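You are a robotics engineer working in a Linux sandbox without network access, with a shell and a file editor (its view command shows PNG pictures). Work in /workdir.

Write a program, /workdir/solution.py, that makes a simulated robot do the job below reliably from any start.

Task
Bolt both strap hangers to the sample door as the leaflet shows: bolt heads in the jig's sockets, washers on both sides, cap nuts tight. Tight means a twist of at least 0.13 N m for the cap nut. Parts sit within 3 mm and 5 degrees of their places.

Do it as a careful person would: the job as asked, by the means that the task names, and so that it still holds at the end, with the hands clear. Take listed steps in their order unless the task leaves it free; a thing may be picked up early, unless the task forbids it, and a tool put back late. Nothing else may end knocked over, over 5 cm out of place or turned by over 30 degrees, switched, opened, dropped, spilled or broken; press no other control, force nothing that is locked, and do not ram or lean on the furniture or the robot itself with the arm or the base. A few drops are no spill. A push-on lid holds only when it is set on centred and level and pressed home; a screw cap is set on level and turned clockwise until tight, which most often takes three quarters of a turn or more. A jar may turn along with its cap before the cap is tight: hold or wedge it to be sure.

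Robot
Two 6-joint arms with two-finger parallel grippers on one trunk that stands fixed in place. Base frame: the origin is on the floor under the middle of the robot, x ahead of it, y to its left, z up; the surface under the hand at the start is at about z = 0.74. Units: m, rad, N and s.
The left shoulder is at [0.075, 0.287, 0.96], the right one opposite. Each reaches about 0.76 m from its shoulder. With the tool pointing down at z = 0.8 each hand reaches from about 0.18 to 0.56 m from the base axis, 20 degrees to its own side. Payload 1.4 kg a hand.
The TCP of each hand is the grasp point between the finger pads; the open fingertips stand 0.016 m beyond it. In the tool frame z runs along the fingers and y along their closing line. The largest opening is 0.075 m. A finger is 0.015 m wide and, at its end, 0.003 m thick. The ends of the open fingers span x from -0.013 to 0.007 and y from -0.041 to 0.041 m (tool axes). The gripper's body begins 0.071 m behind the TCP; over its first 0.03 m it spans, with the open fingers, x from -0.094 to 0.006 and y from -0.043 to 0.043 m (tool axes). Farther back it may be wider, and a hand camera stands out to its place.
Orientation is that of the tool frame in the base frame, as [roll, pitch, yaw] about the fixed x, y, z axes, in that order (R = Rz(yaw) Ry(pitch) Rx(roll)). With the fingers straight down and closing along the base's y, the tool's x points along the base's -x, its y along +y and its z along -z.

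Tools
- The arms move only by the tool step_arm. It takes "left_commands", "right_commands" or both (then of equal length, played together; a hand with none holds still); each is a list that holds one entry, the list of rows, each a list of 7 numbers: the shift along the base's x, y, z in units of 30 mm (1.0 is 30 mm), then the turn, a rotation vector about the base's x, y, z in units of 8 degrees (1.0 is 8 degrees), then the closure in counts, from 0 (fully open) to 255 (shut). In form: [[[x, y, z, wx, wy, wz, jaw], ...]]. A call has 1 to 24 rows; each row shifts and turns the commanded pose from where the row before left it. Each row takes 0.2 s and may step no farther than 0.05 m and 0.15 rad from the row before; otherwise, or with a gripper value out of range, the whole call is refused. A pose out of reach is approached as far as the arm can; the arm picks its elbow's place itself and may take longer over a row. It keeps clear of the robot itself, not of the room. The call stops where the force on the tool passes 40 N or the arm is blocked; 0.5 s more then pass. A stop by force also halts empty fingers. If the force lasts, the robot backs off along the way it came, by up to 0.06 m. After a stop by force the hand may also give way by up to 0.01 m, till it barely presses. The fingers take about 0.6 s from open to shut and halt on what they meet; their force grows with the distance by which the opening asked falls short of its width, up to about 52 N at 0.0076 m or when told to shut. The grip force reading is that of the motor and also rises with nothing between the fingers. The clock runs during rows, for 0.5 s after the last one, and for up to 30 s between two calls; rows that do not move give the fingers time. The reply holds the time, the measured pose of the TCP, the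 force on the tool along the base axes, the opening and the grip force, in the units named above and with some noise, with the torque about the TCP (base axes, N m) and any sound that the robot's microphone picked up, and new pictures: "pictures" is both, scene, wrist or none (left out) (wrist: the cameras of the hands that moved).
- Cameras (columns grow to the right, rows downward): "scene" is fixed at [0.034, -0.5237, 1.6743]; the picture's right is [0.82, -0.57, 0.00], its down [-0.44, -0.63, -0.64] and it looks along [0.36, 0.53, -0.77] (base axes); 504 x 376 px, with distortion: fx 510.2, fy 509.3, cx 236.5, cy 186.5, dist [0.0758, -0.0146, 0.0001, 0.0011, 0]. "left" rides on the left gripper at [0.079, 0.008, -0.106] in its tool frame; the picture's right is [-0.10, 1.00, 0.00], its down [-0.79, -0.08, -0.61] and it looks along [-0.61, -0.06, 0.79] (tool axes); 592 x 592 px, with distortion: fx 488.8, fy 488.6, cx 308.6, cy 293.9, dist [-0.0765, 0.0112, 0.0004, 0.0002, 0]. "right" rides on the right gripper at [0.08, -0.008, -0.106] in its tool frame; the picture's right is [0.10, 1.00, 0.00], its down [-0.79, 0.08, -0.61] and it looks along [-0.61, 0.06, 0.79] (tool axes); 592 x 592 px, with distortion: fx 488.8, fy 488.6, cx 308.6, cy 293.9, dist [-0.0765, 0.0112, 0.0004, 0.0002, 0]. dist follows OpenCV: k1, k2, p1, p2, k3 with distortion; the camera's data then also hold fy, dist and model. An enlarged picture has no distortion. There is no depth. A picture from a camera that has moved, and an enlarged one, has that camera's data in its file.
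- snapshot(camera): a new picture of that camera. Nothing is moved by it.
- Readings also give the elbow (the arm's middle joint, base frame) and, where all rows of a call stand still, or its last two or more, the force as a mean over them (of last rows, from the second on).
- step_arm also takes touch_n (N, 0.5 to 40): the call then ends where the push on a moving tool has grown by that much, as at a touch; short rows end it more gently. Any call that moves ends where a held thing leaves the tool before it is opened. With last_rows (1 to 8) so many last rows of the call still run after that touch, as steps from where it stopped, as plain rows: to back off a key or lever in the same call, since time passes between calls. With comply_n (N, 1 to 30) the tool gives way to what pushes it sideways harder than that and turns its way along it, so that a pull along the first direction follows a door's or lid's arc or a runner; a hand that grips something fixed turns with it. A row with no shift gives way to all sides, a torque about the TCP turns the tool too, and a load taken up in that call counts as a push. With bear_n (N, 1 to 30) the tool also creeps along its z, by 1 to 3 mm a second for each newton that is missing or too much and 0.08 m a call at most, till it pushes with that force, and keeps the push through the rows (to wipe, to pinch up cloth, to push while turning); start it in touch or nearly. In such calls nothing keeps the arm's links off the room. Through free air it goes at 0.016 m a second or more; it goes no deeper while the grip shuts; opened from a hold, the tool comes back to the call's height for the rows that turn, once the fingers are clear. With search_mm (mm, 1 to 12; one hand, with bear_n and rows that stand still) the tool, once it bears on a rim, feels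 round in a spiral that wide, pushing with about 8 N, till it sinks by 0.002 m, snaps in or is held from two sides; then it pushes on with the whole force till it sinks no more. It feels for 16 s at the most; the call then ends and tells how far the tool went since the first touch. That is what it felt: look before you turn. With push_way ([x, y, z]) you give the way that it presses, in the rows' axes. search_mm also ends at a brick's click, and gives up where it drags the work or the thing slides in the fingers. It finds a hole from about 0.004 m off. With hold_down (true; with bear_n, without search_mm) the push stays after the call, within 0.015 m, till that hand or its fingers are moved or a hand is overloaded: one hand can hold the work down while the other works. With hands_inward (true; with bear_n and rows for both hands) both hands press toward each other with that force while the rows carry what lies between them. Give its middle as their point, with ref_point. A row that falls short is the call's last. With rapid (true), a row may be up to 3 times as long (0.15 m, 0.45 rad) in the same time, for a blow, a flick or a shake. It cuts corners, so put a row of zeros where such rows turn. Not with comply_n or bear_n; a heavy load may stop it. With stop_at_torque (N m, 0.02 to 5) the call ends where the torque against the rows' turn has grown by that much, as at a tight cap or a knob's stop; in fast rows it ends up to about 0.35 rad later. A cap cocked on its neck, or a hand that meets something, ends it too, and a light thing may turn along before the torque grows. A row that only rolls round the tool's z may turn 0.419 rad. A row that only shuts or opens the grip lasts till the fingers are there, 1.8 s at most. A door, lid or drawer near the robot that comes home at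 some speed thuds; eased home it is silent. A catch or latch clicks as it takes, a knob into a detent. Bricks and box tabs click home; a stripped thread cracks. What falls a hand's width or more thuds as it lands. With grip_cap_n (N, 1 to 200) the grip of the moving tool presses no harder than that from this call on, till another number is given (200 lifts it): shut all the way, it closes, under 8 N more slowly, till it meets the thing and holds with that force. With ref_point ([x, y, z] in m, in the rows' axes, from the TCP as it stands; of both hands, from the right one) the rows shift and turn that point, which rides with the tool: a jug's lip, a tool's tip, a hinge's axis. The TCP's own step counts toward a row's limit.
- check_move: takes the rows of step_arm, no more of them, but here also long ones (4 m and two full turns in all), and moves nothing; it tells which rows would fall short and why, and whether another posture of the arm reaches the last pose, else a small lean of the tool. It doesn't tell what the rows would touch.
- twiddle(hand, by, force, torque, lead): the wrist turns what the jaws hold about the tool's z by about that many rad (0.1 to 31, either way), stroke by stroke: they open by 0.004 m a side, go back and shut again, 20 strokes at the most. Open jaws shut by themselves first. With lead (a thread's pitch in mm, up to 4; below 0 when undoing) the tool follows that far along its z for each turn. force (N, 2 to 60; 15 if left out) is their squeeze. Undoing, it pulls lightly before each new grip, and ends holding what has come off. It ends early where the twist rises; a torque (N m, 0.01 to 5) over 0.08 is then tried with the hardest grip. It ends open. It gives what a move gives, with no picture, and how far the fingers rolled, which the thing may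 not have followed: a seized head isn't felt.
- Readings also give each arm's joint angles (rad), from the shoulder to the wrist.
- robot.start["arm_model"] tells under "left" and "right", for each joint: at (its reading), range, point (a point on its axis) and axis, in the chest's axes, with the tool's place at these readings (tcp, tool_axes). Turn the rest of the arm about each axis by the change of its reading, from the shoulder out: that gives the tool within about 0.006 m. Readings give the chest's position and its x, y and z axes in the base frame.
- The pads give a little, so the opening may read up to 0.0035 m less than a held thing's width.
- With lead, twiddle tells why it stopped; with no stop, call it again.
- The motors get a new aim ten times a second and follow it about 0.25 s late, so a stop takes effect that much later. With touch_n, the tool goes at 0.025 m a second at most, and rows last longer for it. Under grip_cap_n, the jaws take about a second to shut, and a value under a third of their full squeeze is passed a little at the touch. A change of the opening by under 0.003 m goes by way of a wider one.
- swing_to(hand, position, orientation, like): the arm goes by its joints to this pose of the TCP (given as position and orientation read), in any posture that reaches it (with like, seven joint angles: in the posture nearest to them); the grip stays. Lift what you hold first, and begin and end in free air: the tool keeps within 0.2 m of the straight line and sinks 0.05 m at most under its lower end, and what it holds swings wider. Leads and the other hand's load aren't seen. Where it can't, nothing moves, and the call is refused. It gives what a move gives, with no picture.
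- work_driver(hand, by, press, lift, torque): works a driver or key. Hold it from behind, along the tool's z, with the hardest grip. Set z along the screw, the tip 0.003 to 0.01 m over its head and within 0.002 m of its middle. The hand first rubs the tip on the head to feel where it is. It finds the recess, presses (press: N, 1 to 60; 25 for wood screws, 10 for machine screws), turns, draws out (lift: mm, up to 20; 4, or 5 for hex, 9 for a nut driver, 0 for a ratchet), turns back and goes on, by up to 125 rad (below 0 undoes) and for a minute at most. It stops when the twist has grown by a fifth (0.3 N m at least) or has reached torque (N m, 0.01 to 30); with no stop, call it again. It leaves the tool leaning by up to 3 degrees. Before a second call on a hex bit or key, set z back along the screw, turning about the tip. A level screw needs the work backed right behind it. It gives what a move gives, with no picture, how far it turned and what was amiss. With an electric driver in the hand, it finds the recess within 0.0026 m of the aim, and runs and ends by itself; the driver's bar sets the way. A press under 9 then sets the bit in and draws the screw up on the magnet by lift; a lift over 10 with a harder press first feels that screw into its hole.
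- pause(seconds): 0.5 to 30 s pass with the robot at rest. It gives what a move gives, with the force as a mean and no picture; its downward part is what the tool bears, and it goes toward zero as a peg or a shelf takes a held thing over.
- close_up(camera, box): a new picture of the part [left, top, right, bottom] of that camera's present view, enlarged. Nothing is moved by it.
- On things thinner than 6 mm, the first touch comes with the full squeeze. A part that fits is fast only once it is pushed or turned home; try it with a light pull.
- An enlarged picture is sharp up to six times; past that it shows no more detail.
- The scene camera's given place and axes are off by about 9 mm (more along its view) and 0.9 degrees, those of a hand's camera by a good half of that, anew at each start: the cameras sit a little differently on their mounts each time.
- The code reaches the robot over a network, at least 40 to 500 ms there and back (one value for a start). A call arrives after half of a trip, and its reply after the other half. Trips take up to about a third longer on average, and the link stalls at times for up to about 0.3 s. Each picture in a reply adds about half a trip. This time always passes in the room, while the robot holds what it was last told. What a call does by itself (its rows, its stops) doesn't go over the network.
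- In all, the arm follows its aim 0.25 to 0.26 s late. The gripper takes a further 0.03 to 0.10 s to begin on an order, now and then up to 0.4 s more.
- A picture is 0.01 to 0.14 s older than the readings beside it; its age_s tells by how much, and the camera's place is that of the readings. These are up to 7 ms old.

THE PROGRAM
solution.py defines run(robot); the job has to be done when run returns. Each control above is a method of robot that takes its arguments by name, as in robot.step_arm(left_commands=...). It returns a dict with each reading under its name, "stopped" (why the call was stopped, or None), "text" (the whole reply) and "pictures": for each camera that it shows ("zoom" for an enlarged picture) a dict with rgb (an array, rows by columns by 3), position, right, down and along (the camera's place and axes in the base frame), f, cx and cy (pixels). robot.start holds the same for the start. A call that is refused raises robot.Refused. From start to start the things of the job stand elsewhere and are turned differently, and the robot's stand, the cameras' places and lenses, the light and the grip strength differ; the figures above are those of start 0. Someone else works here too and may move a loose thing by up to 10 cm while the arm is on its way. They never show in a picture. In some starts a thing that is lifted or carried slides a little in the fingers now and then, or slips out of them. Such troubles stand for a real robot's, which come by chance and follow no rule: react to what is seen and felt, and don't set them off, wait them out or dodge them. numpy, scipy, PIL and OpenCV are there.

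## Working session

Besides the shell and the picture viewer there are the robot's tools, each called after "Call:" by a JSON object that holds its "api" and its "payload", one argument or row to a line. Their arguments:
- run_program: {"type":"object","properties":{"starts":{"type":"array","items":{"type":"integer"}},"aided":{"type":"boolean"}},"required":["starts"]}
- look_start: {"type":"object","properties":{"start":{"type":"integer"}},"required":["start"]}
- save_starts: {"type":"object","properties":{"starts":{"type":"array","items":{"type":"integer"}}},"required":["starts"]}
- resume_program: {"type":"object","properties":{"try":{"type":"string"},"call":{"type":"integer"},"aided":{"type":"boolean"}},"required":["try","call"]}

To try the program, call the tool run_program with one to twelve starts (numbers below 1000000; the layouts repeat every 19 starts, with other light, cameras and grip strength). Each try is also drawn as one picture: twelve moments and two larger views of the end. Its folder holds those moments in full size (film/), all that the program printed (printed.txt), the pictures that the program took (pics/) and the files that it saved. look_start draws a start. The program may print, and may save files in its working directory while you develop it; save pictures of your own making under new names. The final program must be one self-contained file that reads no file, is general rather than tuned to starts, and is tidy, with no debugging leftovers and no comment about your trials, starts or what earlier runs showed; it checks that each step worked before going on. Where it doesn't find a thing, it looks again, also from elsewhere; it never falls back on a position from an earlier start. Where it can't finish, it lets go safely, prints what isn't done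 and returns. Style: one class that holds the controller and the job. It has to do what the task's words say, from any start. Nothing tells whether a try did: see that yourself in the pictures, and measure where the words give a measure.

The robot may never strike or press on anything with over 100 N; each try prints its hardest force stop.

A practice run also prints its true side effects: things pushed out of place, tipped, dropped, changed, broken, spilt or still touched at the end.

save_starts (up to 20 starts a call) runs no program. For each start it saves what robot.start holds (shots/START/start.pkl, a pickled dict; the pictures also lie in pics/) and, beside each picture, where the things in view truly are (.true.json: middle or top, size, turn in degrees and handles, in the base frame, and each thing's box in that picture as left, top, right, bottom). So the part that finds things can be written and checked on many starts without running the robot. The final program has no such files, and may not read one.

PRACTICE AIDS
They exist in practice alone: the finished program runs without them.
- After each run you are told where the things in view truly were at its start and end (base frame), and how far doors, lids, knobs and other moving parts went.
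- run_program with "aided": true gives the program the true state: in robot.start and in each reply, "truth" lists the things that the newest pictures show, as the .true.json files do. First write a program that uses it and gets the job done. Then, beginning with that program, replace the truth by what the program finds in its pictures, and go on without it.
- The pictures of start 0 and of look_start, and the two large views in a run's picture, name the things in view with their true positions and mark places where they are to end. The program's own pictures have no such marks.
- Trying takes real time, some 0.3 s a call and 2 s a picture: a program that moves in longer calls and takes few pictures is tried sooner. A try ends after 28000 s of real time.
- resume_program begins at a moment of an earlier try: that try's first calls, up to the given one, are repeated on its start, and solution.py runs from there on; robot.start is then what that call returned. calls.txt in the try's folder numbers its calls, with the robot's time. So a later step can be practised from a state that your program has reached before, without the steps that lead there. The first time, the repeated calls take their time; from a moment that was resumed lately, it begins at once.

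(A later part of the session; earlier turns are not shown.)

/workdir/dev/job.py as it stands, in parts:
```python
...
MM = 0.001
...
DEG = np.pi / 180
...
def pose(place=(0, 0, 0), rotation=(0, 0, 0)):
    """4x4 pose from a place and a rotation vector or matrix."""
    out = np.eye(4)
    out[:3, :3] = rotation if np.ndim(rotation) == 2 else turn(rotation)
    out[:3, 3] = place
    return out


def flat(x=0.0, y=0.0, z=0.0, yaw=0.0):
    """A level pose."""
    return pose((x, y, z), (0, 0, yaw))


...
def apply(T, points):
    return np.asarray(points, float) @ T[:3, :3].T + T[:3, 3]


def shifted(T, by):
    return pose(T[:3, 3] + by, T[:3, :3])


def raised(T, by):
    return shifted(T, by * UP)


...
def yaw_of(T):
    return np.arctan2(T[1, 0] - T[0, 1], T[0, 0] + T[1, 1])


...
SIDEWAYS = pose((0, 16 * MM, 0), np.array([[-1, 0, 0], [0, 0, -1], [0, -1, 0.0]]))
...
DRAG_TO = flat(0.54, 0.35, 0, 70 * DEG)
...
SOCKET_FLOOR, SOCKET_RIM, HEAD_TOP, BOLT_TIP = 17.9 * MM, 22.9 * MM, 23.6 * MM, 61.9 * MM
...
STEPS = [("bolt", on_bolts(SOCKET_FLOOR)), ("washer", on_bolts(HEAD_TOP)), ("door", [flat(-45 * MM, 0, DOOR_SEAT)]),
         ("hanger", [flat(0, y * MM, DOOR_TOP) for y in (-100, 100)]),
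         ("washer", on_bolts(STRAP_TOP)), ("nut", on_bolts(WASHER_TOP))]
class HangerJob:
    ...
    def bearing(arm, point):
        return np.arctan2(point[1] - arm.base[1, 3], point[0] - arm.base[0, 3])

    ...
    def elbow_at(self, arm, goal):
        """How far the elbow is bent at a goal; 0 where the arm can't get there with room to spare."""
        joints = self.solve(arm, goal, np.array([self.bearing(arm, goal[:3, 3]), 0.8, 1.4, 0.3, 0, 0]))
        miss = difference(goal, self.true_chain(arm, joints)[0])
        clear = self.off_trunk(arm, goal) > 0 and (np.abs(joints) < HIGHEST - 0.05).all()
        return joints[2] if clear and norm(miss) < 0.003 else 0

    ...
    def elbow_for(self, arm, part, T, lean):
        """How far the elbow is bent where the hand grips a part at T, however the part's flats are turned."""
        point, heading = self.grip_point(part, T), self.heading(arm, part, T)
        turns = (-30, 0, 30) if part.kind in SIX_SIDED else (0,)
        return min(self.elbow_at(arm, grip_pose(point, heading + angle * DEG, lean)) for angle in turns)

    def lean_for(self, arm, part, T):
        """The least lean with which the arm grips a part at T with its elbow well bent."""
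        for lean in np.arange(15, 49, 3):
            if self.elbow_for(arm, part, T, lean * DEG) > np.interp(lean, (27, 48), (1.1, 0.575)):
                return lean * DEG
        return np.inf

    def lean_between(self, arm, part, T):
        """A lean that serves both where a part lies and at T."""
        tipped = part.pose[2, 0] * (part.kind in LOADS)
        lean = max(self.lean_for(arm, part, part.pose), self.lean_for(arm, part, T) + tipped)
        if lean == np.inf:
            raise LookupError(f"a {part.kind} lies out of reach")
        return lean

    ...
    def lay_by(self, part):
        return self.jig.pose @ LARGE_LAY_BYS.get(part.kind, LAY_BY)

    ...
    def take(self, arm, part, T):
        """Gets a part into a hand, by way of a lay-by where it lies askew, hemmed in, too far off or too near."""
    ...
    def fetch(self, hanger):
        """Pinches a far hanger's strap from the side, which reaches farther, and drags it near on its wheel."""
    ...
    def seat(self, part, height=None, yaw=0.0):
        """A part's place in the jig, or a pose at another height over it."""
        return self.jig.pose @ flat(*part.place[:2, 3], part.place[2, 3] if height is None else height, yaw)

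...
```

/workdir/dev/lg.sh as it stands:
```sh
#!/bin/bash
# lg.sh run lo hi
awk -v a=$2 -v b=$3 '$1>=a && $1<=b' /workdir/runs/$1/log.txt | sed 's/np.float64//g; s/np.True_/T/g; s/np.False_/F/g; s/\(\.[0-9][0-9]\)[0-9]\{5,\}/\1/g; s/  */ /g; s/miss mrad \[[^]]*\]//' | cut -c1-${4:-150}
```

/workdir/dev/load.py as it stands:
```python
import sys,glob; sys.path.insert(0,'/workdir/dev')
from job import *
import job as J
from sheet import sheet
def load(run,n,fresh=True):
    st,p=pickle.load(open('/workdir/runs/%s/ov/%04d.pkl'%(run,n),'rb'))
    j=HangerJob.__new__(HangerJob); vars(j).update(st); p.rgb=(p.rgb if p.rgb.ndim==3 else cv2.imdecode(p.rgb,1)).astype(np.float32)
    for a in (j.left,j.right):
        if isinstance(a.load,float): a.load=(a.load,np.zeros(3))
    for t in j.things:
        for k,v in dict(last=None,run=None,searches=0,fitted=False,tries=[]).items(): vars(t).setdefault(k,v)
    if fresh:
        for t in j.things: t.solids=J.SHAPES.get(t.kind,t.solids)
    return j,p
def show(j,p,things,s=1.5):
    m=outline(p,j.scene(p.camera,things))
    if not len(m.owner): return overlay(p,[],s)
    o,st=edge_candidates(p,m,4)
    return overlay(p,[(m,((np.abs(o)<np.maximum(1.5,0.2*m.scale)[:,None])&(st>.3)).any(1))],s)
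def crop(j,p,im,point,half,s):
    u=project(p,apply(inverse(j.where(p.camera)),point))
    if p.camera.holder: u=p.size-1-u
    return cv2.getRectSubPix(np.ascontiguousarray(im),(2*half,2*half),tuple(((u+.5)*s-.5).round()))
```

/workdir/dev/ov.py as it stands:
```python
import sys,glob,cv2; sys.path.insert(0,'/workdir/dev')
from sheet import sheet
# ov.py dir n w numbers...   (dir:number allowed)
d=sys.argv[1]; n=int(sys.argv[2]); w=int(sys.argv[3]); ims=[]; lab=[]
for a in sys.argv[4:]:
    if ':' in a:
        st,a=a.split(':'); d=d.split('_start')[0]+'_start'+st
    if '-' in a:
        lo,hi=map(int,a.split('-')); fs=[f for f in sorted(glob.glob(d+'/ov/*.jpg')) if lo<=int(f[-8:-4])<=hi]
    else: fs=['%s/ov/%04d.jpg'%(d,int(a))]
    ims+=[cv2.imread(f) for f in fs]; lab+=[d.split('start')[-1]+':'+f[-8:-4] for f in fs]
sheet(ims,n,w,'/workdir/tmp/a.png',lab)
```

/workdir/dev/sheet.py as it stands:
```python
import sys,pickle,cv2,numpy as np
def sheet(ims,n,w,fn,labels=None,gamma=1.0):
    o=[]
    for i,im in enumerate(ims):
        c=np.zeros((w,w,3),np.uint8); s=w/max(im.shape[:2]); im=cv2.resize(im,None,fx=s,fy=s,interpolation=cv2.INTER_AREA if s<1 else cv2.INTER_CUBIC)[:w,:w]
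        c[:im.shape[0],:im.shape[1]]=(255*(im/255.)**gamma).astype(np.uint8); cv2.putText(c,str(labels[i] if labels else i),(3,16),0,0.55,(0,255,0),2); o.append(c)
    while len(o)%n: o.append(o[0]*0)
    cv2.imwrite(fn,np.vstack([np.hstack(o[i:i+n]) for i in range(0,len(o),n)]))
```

```bash
cd /workdir && cat > tmp/mc.py <<'E'
import sys,re; sys.path.insert(0,'dev')
from load import *
j,p=load('023_start72',int(sorted(glob.glob('runs/023_start72/ov/*.pkl'))[100][-8:-4]))
arm=j.left
far=[]
for f in glob.glob('runs/02[03]_start*/log.txt'):
    m=re.findall(r'FETCH \[([^]]*)\] (-?\d+)',open(f).read())
    if len(m)>1: far.append((np.array(m[1][0].split(),float)*MM,(int(m[1][1])+90)*DEG))
print(len(far))
rng=np.random.default_rng(0); R=[]
def pinch(at, back=0.0): return at @ flat(y=back) @ pose(rotation=(20 * DEG, 0, 0)) @ SIDEWAYS
for k in range(500):
    o,yaw=far[k%len(far)]; a=rng.uniform(0,6.283); d=rng.uniform(.03,.1)
    at=shifted(flat(*o,yaw)@flat(.044,yaw=rng.uniform(-20,20)*DEG)@flat(-.044),(d*np.cos(a),d*np.sin(a),0))
    outward, across = j.bearing(arm, apply(at,(.061,0,0))), yaw_of(at) - np.pi / 2
    heading = across + np.clip(np.clip(across, outward, outward + 20 * DEG) - across, -25 * DEG, 25 * DEG)
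    e1=j.elbow_at(arm,pinch(flat(*apply(at,(.05,.006,.0022)),heading+np.pi/2)))
    w=apply(at,(.1103,0,-.007)); out=j.bearing(arm,w); h=out+12*DEG
    e2=[j.elbow_at(arm,pinch(flat(*(w-(0.028-ov)*np.array([np.cos(h),np.sin(h),0])),h+np.pi/2))) for ov in (.005,.008)]
    e3=max(j.elbow_at(arm,pinch(flat(*apply(at,(x,.010,.0022)),out+8*DEG+np.pi/2))) for x in (.035,.065))
    R.append((e1>0,e1>0 or e2[0]>0,e1>0 or e2[1]>0,e1>0 or e3>0))
print(1-np.mean(R,0))
for pitch in (10,15,20,25):
  for off in (0,6,12,18):
    r=max(r for r in np.arange(.74,.79,.001) if j.elbow_at(arm,flat(.06+r,.3,.757,off*DEG+np.pi/2)@pose(rotation=(pitch*DEG,0,0))@SIDEWAYS))
    print(pitch,off,round(r,3),end=' | ')
  print()
E
python tmp/mc.py
```

```text
23
[0.29 0.2  0.22 0.19]
10 0 0.757 | 10 6 0.765 | 10 12 0.764 | 10 18 0.766 | 
15 0 0.759 | 15 6 0.764 | 15 12 0.766 | 15 18 0.768 | 
20 0 0.758 | 20 6 0.765 | 20 12 0.767 | 20 18 0.764 | 
25 0 0.754 | 25 6 0.758 | 25 12 0.76 | 25 18 0.76 | 
```

```bash
cd /workdir && dev/lg.sh 023_start79 423 462 150; python dev/ov.py runs/023_start79 3 600 424-452; ls runs/024_start85/pics | wc -l; grep -n "swing_to" runs/024_start85/calls.txt | head
```

```text
423 642s RESULT hanger [(39.02), T] [ 1.43 0.6 0.47 0.09 -0.29 0.04]
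423 642s FETCH [761.78 358.45 761.79] 7 10 -5.0 1.14
423 642s pic 423 left f1098 finger:0.81 table:0.80 hanger:0.68[,0.1,-0.1,-0.2]
424 649s move right 21  mm [ 0.02 -0.07 0.62]
426 657s move left 35  mm [ 0. -1.34 0.99]
427 657s pic 427 left f489 finger:0.79 table:0.00(no) hanger:0.48[,0.5,0.,-0.4]
428 659s move left 7  mm [-0.31 -0.26 0.68]
429 659s trim 0 [-0.4 0.5 -0.8 0.1 -0.3 -0.1] -> [-0.4 0.5 -0.8 0.1 -0.3 -0.1]
429 659s pic 429 left f489 finger:0.74 table:0.00(no) hanger:0.42[,0.4,0.9,-0.1]
430 659s pic 430 left f489 finger:0.76 table:0.00(no) hanger:0.41[,0.2,0.5,-0.1]
431 662s move left 8  mm [ 0.51 -0.07 1.6 ]
432 662s SETBACK a hanger is not where it was
432 662s pic 432 left f489 finger:0.67 table:0.00(no) hanger:0.11(no)
433 664s set_jaws [-0.3 -0.6 0.7 1.4 1.3 -0.5] gap 40.3 grip 0.0
434 668s move left 15  mm [-0.5 0.21 -3.43]
435 668s swing left [-1.77 -0.02 -7.63 -4.05 18.18 -1.61] None
436 670s set_jaws [-1.8 0.4 -1.6 0.2 -0.2 0.1] gap 62.0 grip 0.1
437 670s swing right [-0.45 0.13 -0.68 1.05 3.41 -0.05] None
438 676s move left 23  mm [ 1.51 -0.41 -0.4 ]
439 676s FOUND hanger [755.5 305.85 769.33] tilt 0
439 676s FETCH [755.5 305.85 769.33] -11 5 -5.0 1.14
439 676s pic 439 left f489 finger:0.86 table:0.70 hanger:0.77[,-1.8,-2.3,-13.6] hanger:0.53[-8.5,0.4,-0.8] hanger:0.77[,0.6,-14.3,-25.,] hanger:0.49(n
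441 688s move left 27  mm [ 0.6 -1.07 1.08]
442 688s pic 442 left f489 finger:0.84 table:0.00(no) hanger:0.85[,3.5,-5.2,9.4]
443 690s move left 8  mm [ 0.76 -0.01 0.5 ]
444 690s trim 0 [-0.6 -0.9 -1. 0.1 -0.1 -0.3] -> [-0.6 -0.9 -1. 0.1 -0.1 -0.3]
444 690s pic 444 left f489 finger:0.74 table:0.00(no) hanger:0.77[0.2,0.3,0.6]
445 690s pic 445 left f489 finger:0.77 table:0.00(no) hanger:0.77[0.1,0.1,0.1]
446 693s move left 8  mm [ 0.07 -2.73 1.87]
447 693s pic 447 left f489 finger:0.81 table:0.00(no) hanger:0.79[0.1,0.8,1.5]
448 695s pulse [ 0. 0. 0. 8.8 -18.4 0. ] -> [ 1.1 -0.5 -0.3 12.9 -20.2 0.3]
448 695s trim 1 [-0. 3.5 -2.4 -0.2 -0.1 0.3] -> [ 0.4 -0. 0.3 -0.4 -0.9 -0.8]
449 698s set_jaws [ -0.4 -2.9 -2.1 -44. 1.3 0.6] gap 5.0 grip 56.6
450 698s pic 450 left f489 
452 705s move left 28  mm [2.31 1.98 1.67]
453 705s pic 453 left f489 
454 707s move left 7  mm [ 0.13 -0.52 3.12]
455 708s set_jaws [ 0.8 1.6 0.5 25.3 -5.5 2.4] gap 14.2 grip 1.2
456 710s move left 5  mm [1.67 1.06 0.08]
457 710s pic 457 left f489 
458 713s move left 12  mm [-0.8 -1.48 -1.15]
460 720s move left 26  mm [1.02 0.59 0.59]
461 720s FOUND hanger [507.67 309.15 761.99] tilt 0
461 720s LAID [ 1.16 -3.38 -0.49 -0.09 -0.31 5.08]
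461 720s PICK left hanger [507.67 309.15 761.99] 59 33
461 720s pic 461 left f489 finger:0.75 table:0.70 hanger:0.76[-3.3,0.9,1.,] hanger:0.36(no) hanger:0.76[-8.,15.3,16.6] hanger:0.32(no) hanger:0.11(no)
462 727s move left 18  mm [ 0.11 -2.2 -3.78]
842
1:1 1.5 s swing_to
2:2 2.6 s swing_to
345:345 524.5 s swing_to
347:347 526.6 s swing_to
1205:1205 2364.3 s swing_to
1207:1207 2366.5 s swing_to
```

View /workdir/tmp/a.png

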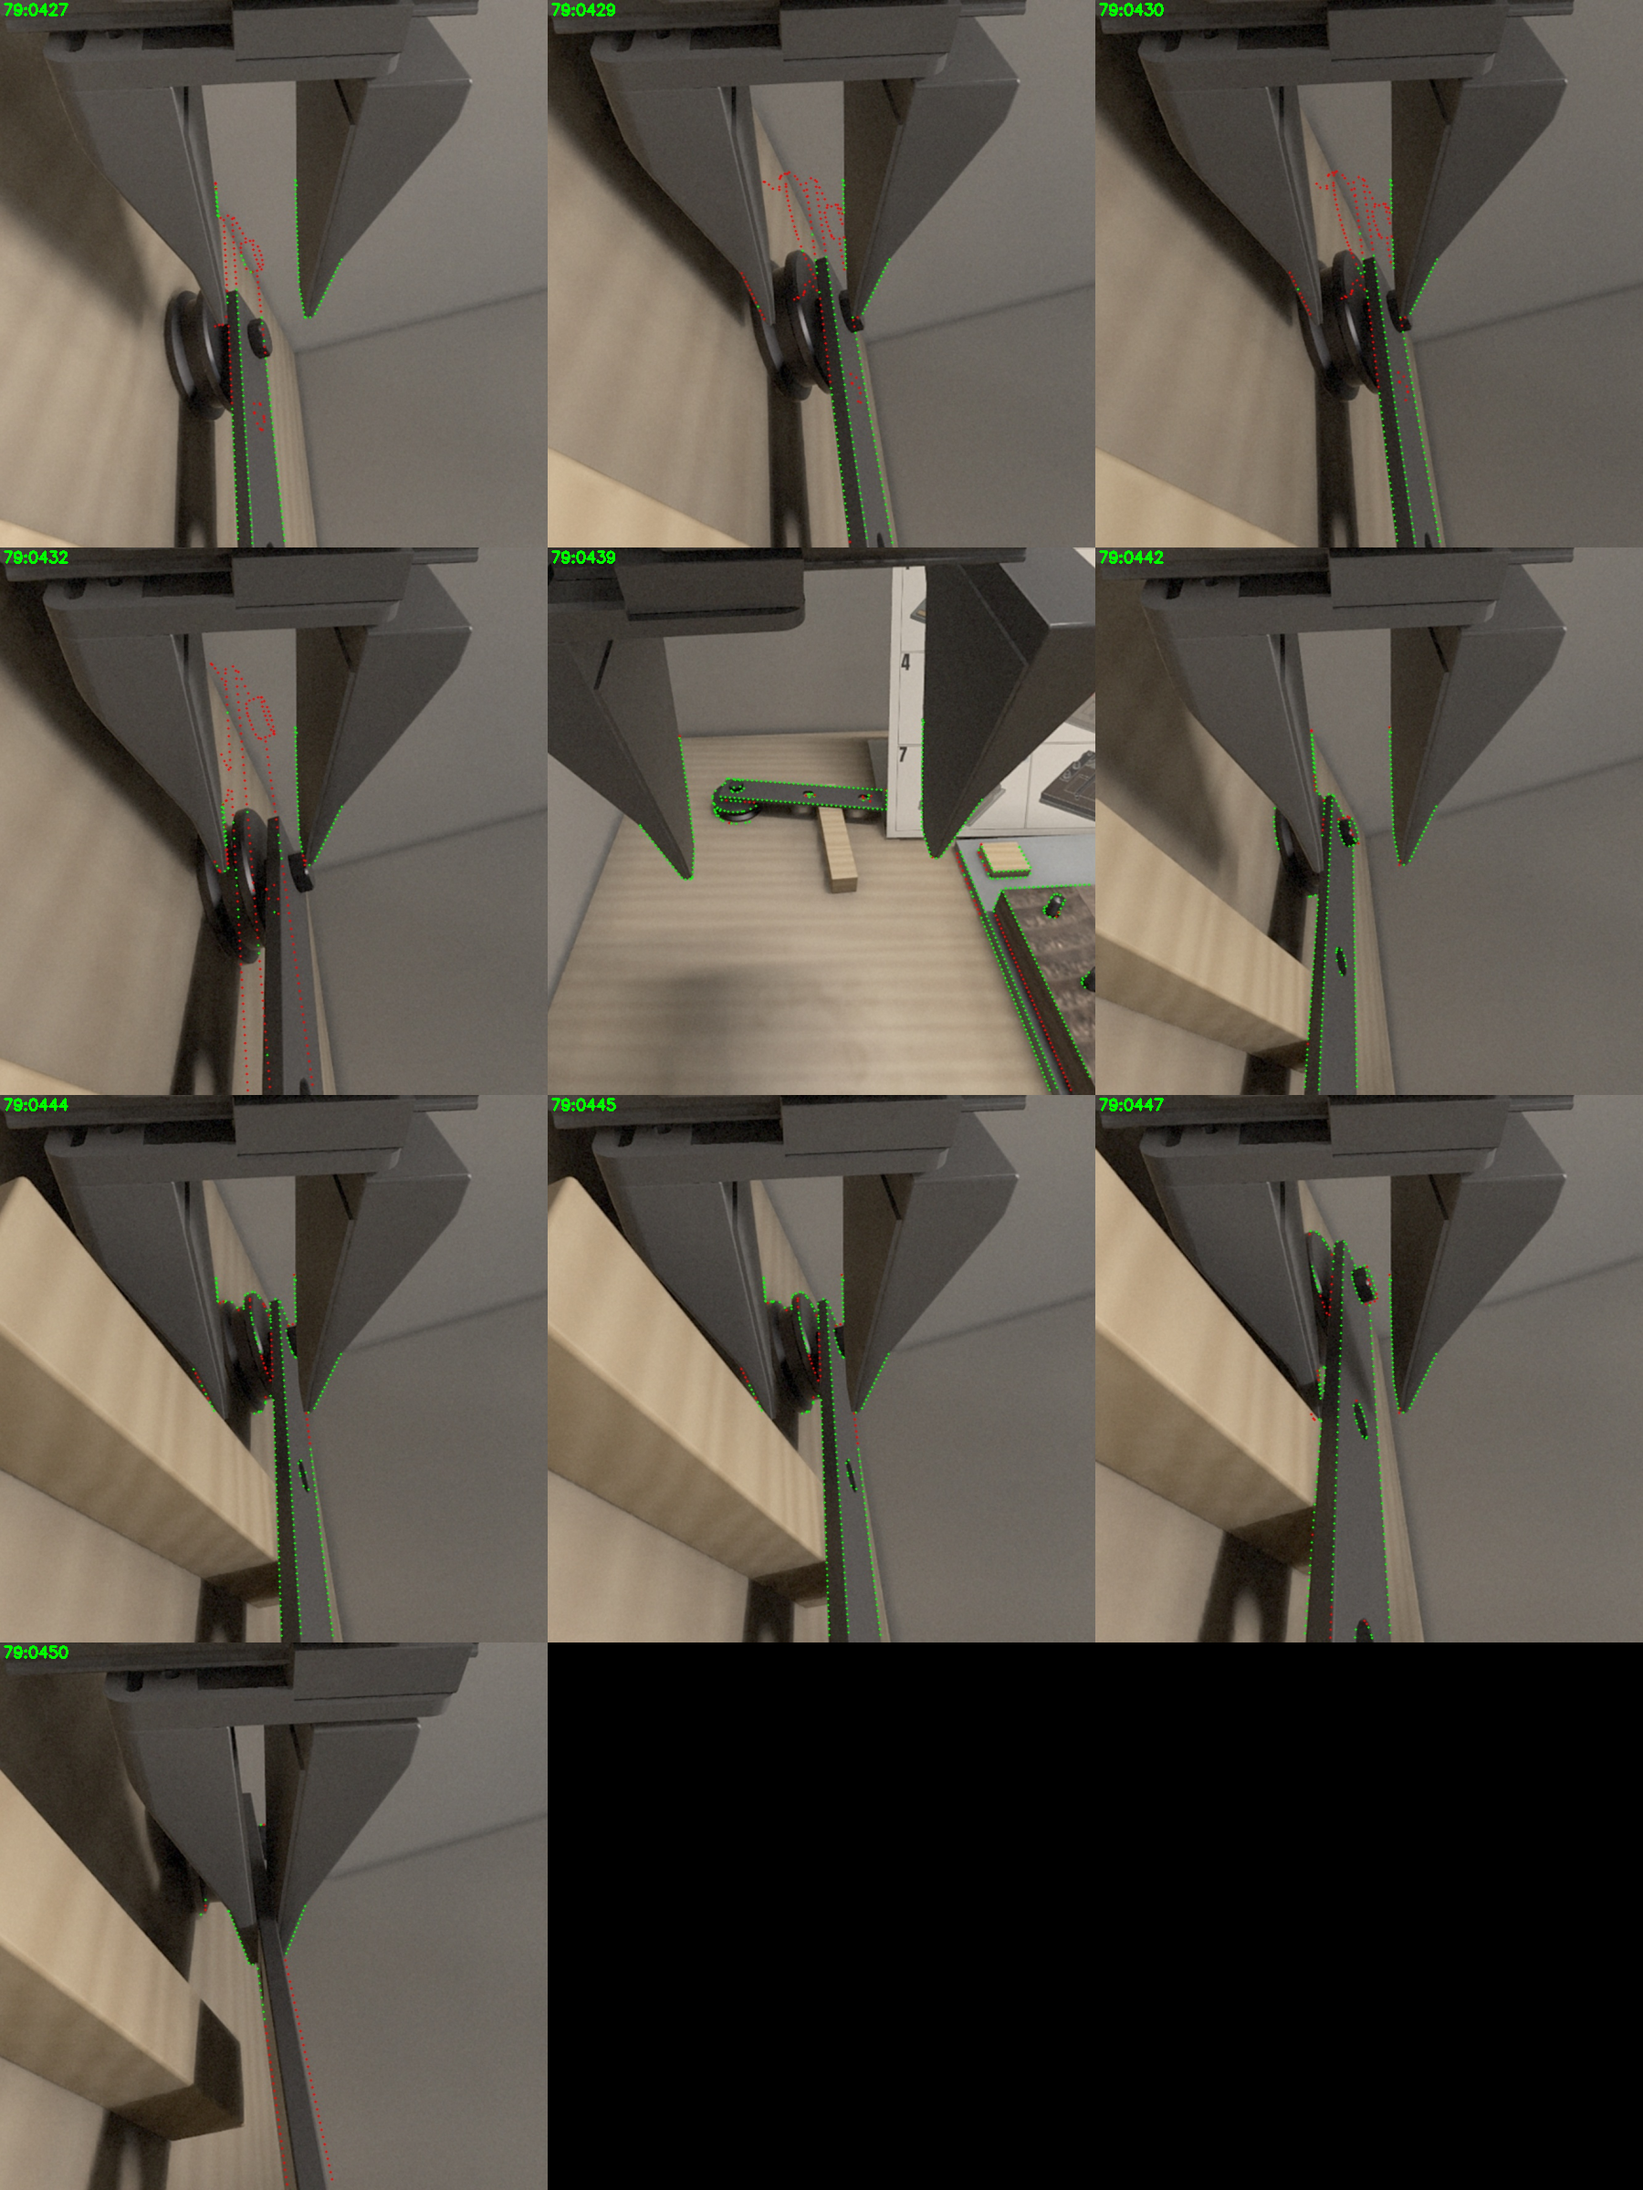

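```bash
cd /workdir && python - <<'E'
import glob,re
v=[]
for f in sorted(glob.glob('runs/0[12][0378]_start*/log.txt')):
    L=open(f).read().split('\n'); k=0; row=[]
    for l in L:
        if ' FETCH' in l: k=4; row=[]
        m=re.search(r'pic \d+ left f[45]\d\d .*hanger:(\d\.\d\d)',l)
        if k and m:
            row.append(float(m.group(1))); k-=1
            if not k or '(no)' in l.split('hanger:')[1]: v.append((min(row),f[5:17],row)); k=0
v.sort(); print(len(v)); [print(x) for x in v[:14]]
E
cat > tmp/mc2.py <<'E'
import sys,re; sys.path.insert(0,'dev')
from load import *
j,p=load('023_start72',int(sorted(glob.glob('runs/023_start72/ov/*.pkl'))[100][-8:-4]))
near=[];doors=[]
for f in glob.glob('runs/02[03]_start*/log.txt'):
    t=open(f).read(); m=re.findall(r'FETCH \[([^]]*)\] (-?\d+)',t)
    if m: near.append(flat(*np.array(m[0][0].split(),float)*MM,(int(m[0][1])+90)*DEG))
    m=re.findall(r'PICK left door \[([^]]*)\] (-?\d+)',t)
    if m: doors.append(flat(*np.array(m[0][0].split(),float)*MM,int(m[0][1])*DEG))
h=j.hangers[0]; j.door.place=STEPS[2][1][0]
laid=raised(DRAG_TO,.762)@flat(yaw=-4*DEG)@flat(-.05,.005)
log=[]
def pick(arm,part,T):
    lean=j.lean_between(arm,part,T); log.append(arm.name[0]+('' if j.elbow_for(arm,part,part.pose,lean) else '!')); arm.held=part
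def lay_down(arm): arm.held.pose=j.lay_by(arm.held); arm.held=None
class Ok(Exception): pass
def park(a): raise Ok
j.pick,j.lay_down,j.note,j.park=pick,lay_down,lambda *a:None,park
rng=np.random.default_rng(int(sys.argv[1]))
for name,part,bases,arm,place in [('near',h,near,j.right,0),('laidR',h,[laid],j.right,0),('laidL',h,[laid],j.left,1),('layby',h,[j.lay_by(h)],j.right,0),('door',j.door,doors,j.left,None)][int(sys.argv[1])::2]:
    if place is not None: h.place=STEPS[3][1][place]
    C=Counter(); bad=[]
    for k in range(150):
        a=rng.uniform(0,6.283); d=rng.uniform(.03,.1); c=.044*(part is h)
        T=part.pose=shifted(bases[k%len(bases)]@flat(c,yaw=rng.uniform(-20,20)*DEG)@flat(-c),(d*np.cos(a),d*np.sin(a),0)); part.holder=None
        log.clear()
        try:
            if part is h and min(j.lean_for(hand,h,h.pose) for hand in (j.left,j.right))>37*DEG:
                try: j.fetch(h)
                except Ok: log.append('F'); h.pose=laid
            j.take(arm,part,j.seat(part,BOLT_TIP)); C[''.join(log)]+=1
        except (LookupError,RuntimeError) as e:
            C[''.join(log)+' '+str(e)]+=1; bad.append((*np.round(apply(T,(c,0,0))[:2]/MM).astype(int).tolist(),round(yaw_of(T)/DEG)))
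    print(name,dict(C)); print('   ',sorted(bad))
E
(python tmp/mc2.py 0 > tmp/o0.txt &  python tmp/mc2.py 1 > tmp/o1.txt; wait); cat tmp/o0.txt tmp/o1.txt
```

```text
81
(0.11, '023_start79/', [0.48, 0.42, 0.41, 0.11])
(0.26, '017_start41/', [0.26])
(0.3, '017_start42/', [0.87, 0.8, 0.81, 0.3])
(0.33, '017_start49/', [0.85, 0.83, 0.83, 0.33])
(0.4, '023_start81/', [0.53, 0.45, 0.45, 0.4])
(0.41, '017_start42/', [0.41, 0.81, 0.78, 0.78])
(0.45, '017_start41/', [0.45, 0.88, 0.8, 0.8])
(0.71, '023_start73/', [0.83, 0.72, 0.71, 0.76])
(0.72, '017_start40/', [0.72, 0.81, 0.79, 0.81])
(0.72, '017_start50/', [0.72, 0.8, 0.8, 0.79])
(0.72, '018_start46/', [0.72, 0.78, 0.79, 0.76])
(0.73, '017_start43/', [0.82, 0.82, 0.82, 0.73])
(0.73, '018_start53/', [0.88, 0.73, 0.73, 0.78])
(0.73, '020_start58/', [0.73, 0.79, 0.79, 0.77])
near {'Flr': 148, 'lr': 2}
    []
laidL {'l': 141, 'Fl': 9}
    []
door {'l': 149, 'll': 1}
    []
laidR {'lr': 139, 'Flr': 11}
    []
layby {'r': 126, ' a hanger lies out of reach': 12, 'rr': 12}
    [(228, 21, 44), (233, 53, 38), (234, -8, 35), (240, 60, 50), (243, 57, 44), (246, 38, 48), (250, 3, 39), (251, -5, 48), (256, 64, 48), (260, -27, 40), (261, 7, 43), (268, -11, 36)]
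```

```bash
cd /workdir && grep -A32 " FETCH" runs/023_start81/log.txt | grep -E "pic|FETCH|LAID|jaws" | cut -c1-140; python dev/ov.py runs/023_start81 3 500 300-312;  grep -A12 " FETCH" runs/017_start4[12]/log.txt | grep -E "pic|FETCH|LAID|jaws" | cut -c5-150
```

```text
299 465s FETCH [702.36 352.61 761.93] -2 10 -5.0 1.564189654571207
299 465s   pic 299 scene f1288 table:0.67 door:0.60[,0.,,0.1,-0.1]
303 479s   pic 303 left f489 finger:0.86 table:0.78 hanger:0.81[0.1,0.9,0.2]
305 481s   pic 305 left f489 finger:0.68 table:0.75 hanger:0.82[,0.1,0.5,-0.3]
306 481s   pic 306 left f489 finger:0.67 table:0.75 hanger:0.82[,0.,,0.1,-0.1]
308 484s   pic 308 left f489 finger:0.88 table:0.74 hanger:0.78[-0.,,0.4,-0.,]
309 487s   set_jaws [  1.3  -1.2  -7.1 -35.6   1.1  -0.1] gap 4.7 grip 49.7
310 487s   pic 310 left f489 
312 493s   pic 312 left f489 
314 498s   set_jaws [-0.3  1.9  0.1 27.5 -6.7  0.3] gap 14.3 grip 1.0
316 499s   pic 316 left f489 
320 509s LAID [ 2.47 -5.5   0.05  0.07  0.05  4.95]
320 509s   pic 320 left f489 finger:0.72 table:0.76 hanger:0.79[-5.5,-0.,-0.2] hanger:0.80[-36.4,-6.3,-7.9] hanger:0.79[-10.3,12.3,13.3] han
322 516s   pic 322 left f489 finger:0.84 table:0.86 hanger:0.73[-0.3,0.5,0.5]
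324 518s   pic 324 left f489 finger:0.82 table:0.88 hanger:0.76[-0.2,-0.2,0.1]
396 633s FETCH [786.74 349.39 761.83] -2 9 -5.0 0.8973730052236338
396 633s   pic 396 left f1126 finger:0.78 table:0.79 hanger:0.68[-0.4,-0.1,-0.3]
400 648s   pic 400 left f489 finger:0.79 table:0.00(no) hanger:0.53[,1.9,-0.1,-1.6]
402 651s   pic 402 left f489 finger:0.67 table:0.00(no) hanger:0.45[,0.5,-0.2,-1.6]
403 651s   pic 403 left f489 finger:0.68 table:0.00(no) hanger:0.45[,0.2,0.3,-0.9]
405 654s   pic 405 left f489 finger:0.83 table:0.00(no) hanger:0.40[,0.3,-0.4,-1.3]
407 659s   set_jaws [ -0.5  -4.4   0.4 -53.   -0.8   4.1] gap 4.7 grip 50.2
408 659s   pic 408 left f489 
411 667s   pic 411 left f489 
413 671s   set_jaws [-1.9  1.4 -0.2 15.5 -3.8  0.3] gap 14.3 grip 1.8
415 672s   pic 415 left f489 
419 682s LAID [26.68 48.13  0.08  0.09  0.04  2.3 ]
419 682s   pic 419 left f489 finger:0.66 table:0.69 hanger:0.77[6.3,1.3,1.8] hanger:0.33(no) hanger:0.30(no) hanger:0.25(no) hanger:0.59[8.9
421 690s   pic 421 left f489 finger:0.88 table:0.00(no) hanger:0.79[,0.1,-0.1,0.9]
423 692s   pic 423 left f489 finger:0.88 table:0.00(no) hanger:0.81[0.4,0.3,0.9]
/017_start41/log.txt:322 538s FETCH [683.24 348.51 761.89] 7 9 -5.0 1.7056554070928414
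/017_start41/log.txt-322 538s   pic 322 scene f1305 table:0.43 door:0.57[-0.1,-0.1,-0.4]
/017_start41/log.txt-326 552s   pic 326 left f489 finger:0.81 table:0.77 hanger:0.84[0.5,1.3,0.,]
/017_start41/log.txt-328 554s   pic 328 left f489 finger:0.76 table:0.70 hanger:0.81[,0.2,0.5,-0.2]
/017_start41/log.txt-329 554s   pic 329 left f489 finger:0.73 table:0.71 hanger:0.81[,0.1,0.2,-0.2]
/017_start41/log.txt-331 558s   pic 331 left f489 finger:0.85 table:0.72 hanger:0.81[,0.1,0.8,-0.,]
/017_start41/log.txt-332 561s   set_jaws [ -0.4  -1.8  -1.9 -22.3   1.6  -1.6] gap 5.0 grip 10.4
/017_start41/log.txt:409 703s FETCH [767.98 357.93 761.93] 7 8 -5.0 1.1395213502964052
/017_start41/log.txt-409 703s   pic 409 left f1123 finger:0.81 table:0.80 hanger:0.66[-0.8,0.1,-0.,]
/017_start41/log.txt-413 719s   pic 413 left f489 finger:0.78 table:0.00(no) hanger:0.26(no)
/017_start41/log.txt-414 722s   set_jaws [ 0.1 -0.1  0.5  0.9 -0.9 -0.4] gap 40.0 grip 0.1
/017_start41/log.txt-417 728s   set_jaws [ 0.   0.4 -0.7 -1.4  1.3  0. ] gap 62.0 grip 0.1
/017_start41/log.txt:420 734s FETCH [789.02 309.64 761.81] 8 8 -5.0 1.045984955006616
/017_start41/log.txt-420 734s   pic 420 left f489 finger:0.87 table:0.71 hanger:0.82[-0.3,-0.1,0.2] hanger:0.45(no) hanger:0.50(no) hanger:0.81[,-
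/017_start41/log.txt-423 745s   pic 423 left f489 finger:0.82 table:0.00(no) hanger:0.88[-0.3,1.6,1.5]
/017_start41/log.txt-425 748s   pic 425 left f489 finger:0.75 table:0.00(no) hanger:0.80[-0.1,-0.,,0.1]
/017_start41/log.txt-426 748s   pic 426 left f489 finger:0.78 table:0.00(no) hanger:0.80[0.1,0.,0.,]
/017_start41/log.txt-428 752s   pic 428 left f489 finger:0.83 table:0.00(no) hanger:0.82[-0.4,0.6,0.6]
/017_start41/log.txt-429 755s   set_jaws [  0.1  -2.8  -0.8 -17.9   0.1  -1.2] gap 4.8 grip 57.2
/017_start41/log.txt-430 755s   pic 430 left f489 
/017_start42/log.txt:318 556s FETCH [706.28 337.31 761.93] 11 11 -5.0 1.603560055692259
/017_start42/log.txt-318 556s   pic 318 scene f1190 table:0.56 door:0.42[,0.2,-0.,-0.,]
/017_start42/log.txt-322 570s   pic 322 left f489 finger:0.83 table:0.81 hanger:0.82[,0.3,0.8,-0.,]
/017_start42/log.txt-324 573s   pic 324 left f489 finger:0.76 table:0.73 hanger:0.80[,0.1,-0.1,-0.3]
/017_start42/log.txt-325 573s   pic 325 left f489 finger:0.74 table:0.74 hanger:0.81[,0.,-0.,-0.1]
/017_start42/log.txt-327 577s   pic 327 left f489 finger:0.89 table:0.73 hanger:0.82[-0.,,0.5,-0.1]
/017_start42/log.txt-328 580s   set_jaws [ -1.   -2.1  -5.5 -15.5   0.6  -1.6] gap 5.0 grip 11.6
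/017_start42/log.txt:419 737s FETCH [790.08 353.88 761.79] 12 12 -5.0 0.9539789825530737
/017_start42/log.txt-419 737s   pic 419 left f1116 finger:0.72 table:0.80 hanger:0.70[-0.2,-0.,-0.2]
/017_start42/log.txt-423 754s   pic 423 left f489 finger:0.85 table:0.00(no) hanger:0.87[0.3,2.6,2.2]
/017_start42/log.txt-425 756s   pic 425 left f489 finger:0.82 table:0.00(no) hanger:0.80[-0.,-0.3,-0.6]
/017_start42/log.txt-426 756s   pic 426 left f489 finger:0.83 table:0.00(no) hanger:0.81[,0.,,0.,-0.2]
/017_start42/log.txt-428 760s   pic 428 left f489 finger:0.84 table:0.00(no) hanger:0.30(no)
/017_start42/log.txt:443 787s FETCH [820.87 363.79 762.73] 29 28 -1.0 0.8408084316538679
/017_start42/log.txt-443 787s   pic 443 left f489 finger:0.79 table:0.68 hanger:0.82[-16.8,,6.5,,5.8] hanger:0.65[-20.8,,4.4,13.8] hanger:0.31(no)
/017_start42/log.txt-446 799s   pic 446 left f489 finger:0.87 table:0.00(no) hanger:0.81[-0.,,0.2,2.9]
/017_start42/log.txt-448 802s   pic 448 left f489 finger:0.83 table:0.00(no) hanger:0.78[,0.3,-1.,-1.2]
/017_start42/log.txt-449 802s   pic 449 left f489 finger:0.83 table:0.00(no) hanger:0.78[,0.1,-0.,-0.1]
/017_start42/log.txt-451 806s   pic 451 left f489 finger:0.86 table:0.00(no) hanger:0.81[-0.5,-0.6,-1.,]
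/017_start42/log.txt-452 809s   set_jaws [  0.1  -3.3  -0.5 -23.8  -0.1  -0.9] gap 4.8 grip 54.1
/017_start42/log.txt-453 809s   pic 453 left f489 
```

View /workdir/tmp/a.png

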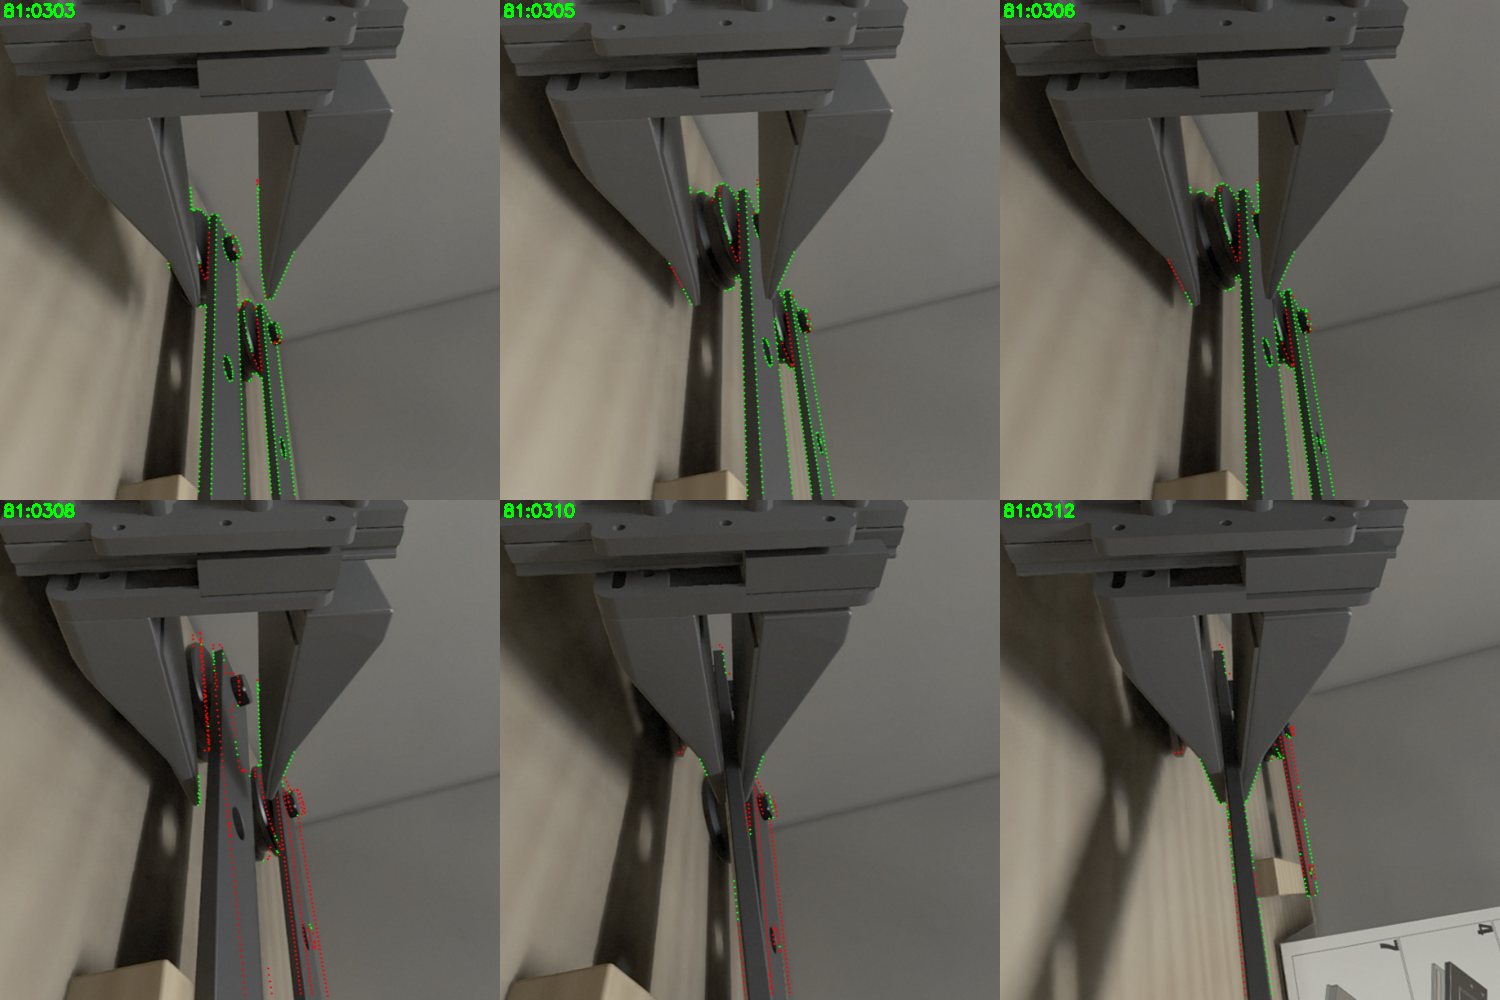

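```bash
cd /workdir && python - <<'E'
import glob,re,collections,numpy as np
v=collections.defaultdict(list)
for f in sorted(glob.glob('runs/018_start*/log.txt')+glob.glob('runs/02[03]_start*/log.txt')):
    kind=None
    for l in open(f):
        m=re.search(r'^(\d+) .*PICK \w+ (\w+)',l)
        if m: kind=m.group(2); row=[]; n=m.group(1); continue
        if not kind: continue
        m=re.search(r'pic (\d+) \w+ f\d+ .*?%s:(\d\.\d\d)'%kind,l)
        if m and int(m.group(1))>int(n): row.append(float(m.group(2)))
        if 'set_jaws' in l and row: v[kind].append((min(row),f[5:16],n,row)); kind=None
for k,x in v.items():
    x.sort(); print(k,len(x),np.percentile([a[0] for a in x],[10,50])); [print('   ',a) for a in x[:12] if a[0]>.3]
E
```

```text
bolt 211 [0.62 0.73]
    (0.33, '020_start59', '178', [0.33])
    (0.42, '018_start10', '104', [0.6, 0.6, 0.43, 0.42])
    (0.44, '018_start10', '85', [0.44])
    (0.55, '023_start73', '64', [0.63, 0.55])
    (0.56, '020_start56', '125', [0.65, 0.56])
    (0.56, '020_start70', '129', [0.69, 0.56, 0.56])
    (0.57, '018_start10', '61', [0.57, 0.65])
washer 316 [0.76 0.8 ]
    (0.71, '020_start69', '194', [0.79, 0.71, 0.75])
    (0.71, '023_start76', '558', [0.89, 0.71, 0.75])
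    (0.72, '020_start55', '176', [0.81, 0.72, 0.76])
    (0.73, '018_start46', '576', [0.81, 0.73, 0.74])
    (0.73, '020_start68', '506', [0.86, 0.73])
    (0.74, '018_start46', '164', [0.87, 0.74])
    (0.74, '018_start46', '187', [0.85, 0.74, 0.79])
    (0.74, '018_start46', '482', [0.84, 0.74, 0.78])
    (0.74, '018_start51', '179', [0.84, 0.74, 0.74])
door 33 [0.592 0.65 ]
    (0.57, '020_start69', '290', [0.69, 0.57, 0.59])
    (0.57, '023_start72', '259', [0.64, 0.57, 0.61])
    (0.59, '023_start76', '277', [0.73, 0.61, 0.59])
    (0.6, '018_start44', '248', [0.71, 0.6])
    (0.6, '023_start77', '266', [0.68, 0.6])
    (0.61, '023_start79', '285', [0.71, 0.61, 0.63, 0.64])
    (0.62, '020_start58', '260', [0.72, 0.62, 0.66])
    (0.63, '018_start51', '254', [0.68, 0.67, 0.63])
    (0.63, '020_start62', '248', [0.71, 0.63, 0.65])
    (0.63, '023_start78', '238', [0.72, 0.64, 0.63])
    (0.64, '018_start45', '257', [0.71, 0.64, 0.67])
hanger 96 [0.7  0.74]
    (0.68, '020_start60', '351', [0.71, 0.68])
    (0.69, '018_start46', '346', [0.69, 0.72, 0.73])
    (0.69, '018_start51', '354', [0.69, 0.7])
    (0.7, '018_start46', '324', [0.71, 0.72, 0.7])
    (0.7, '020_start54', '324', [0.7, 0.77, 0.77])
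    (0.7, '020_start55', '365', [0.73, 0.7, 0.73])
    (0.7, '020_start56', '320', [0.7, 0.77, 0.78])
    (0.7, '023_start76', '376', [0.7, 0.74, 0.75])
    (0.7, '023_start82', '330', [0.7, 0.74, 0.76])
    (0.71, '018_start47', '387', [0.73, 0.71, 0.71])
nut 145 [0.48 0.65]
    (0.34, '020_start54', '1149', [0.64, 0.64, 0.6, 0.62, 0.54, 0.34])
    (0.35, '020_start70', '647', [0.49, 0.35, 0.58])
    (0.4, '018_start46', '752', [0.4, 0.58, 0.73, 0.72])
    (0.4, '020_start57', '769', [0.4, 0.58, 0.79, 0.82])
    (0.41, '018_start44', '691', [0.44, 0.41, 0.73])
    (0.44, '018_start47', '796', [0.44, 0.65, 0.83, 0.82])
    (0.44, '023_start79', '1111', [0.69, 0.44, 0.79, 0.81])
    (0.44, '023_start80', '1062', [0.65, 0.44, 0.79, 0.81])
    (0.46, '018_start44', '556', [0.65, 0.46, 0.76, 0.78])
```

```bash
cd /workdir && cmp solution.py final_024.py && echo same && wc solution.py && python tmp/lint.py; diff -r src src_024 && echo src_same; grep -n "open(\|np.load\|pickle\|truth\|imwrite" solution.py
```

```text
same
 1913 11997 97738 solution.py
once: ['__init__']
undefined: set()
classes ['HangerJob'] self attrs undefined: set()
[]
src_same
```

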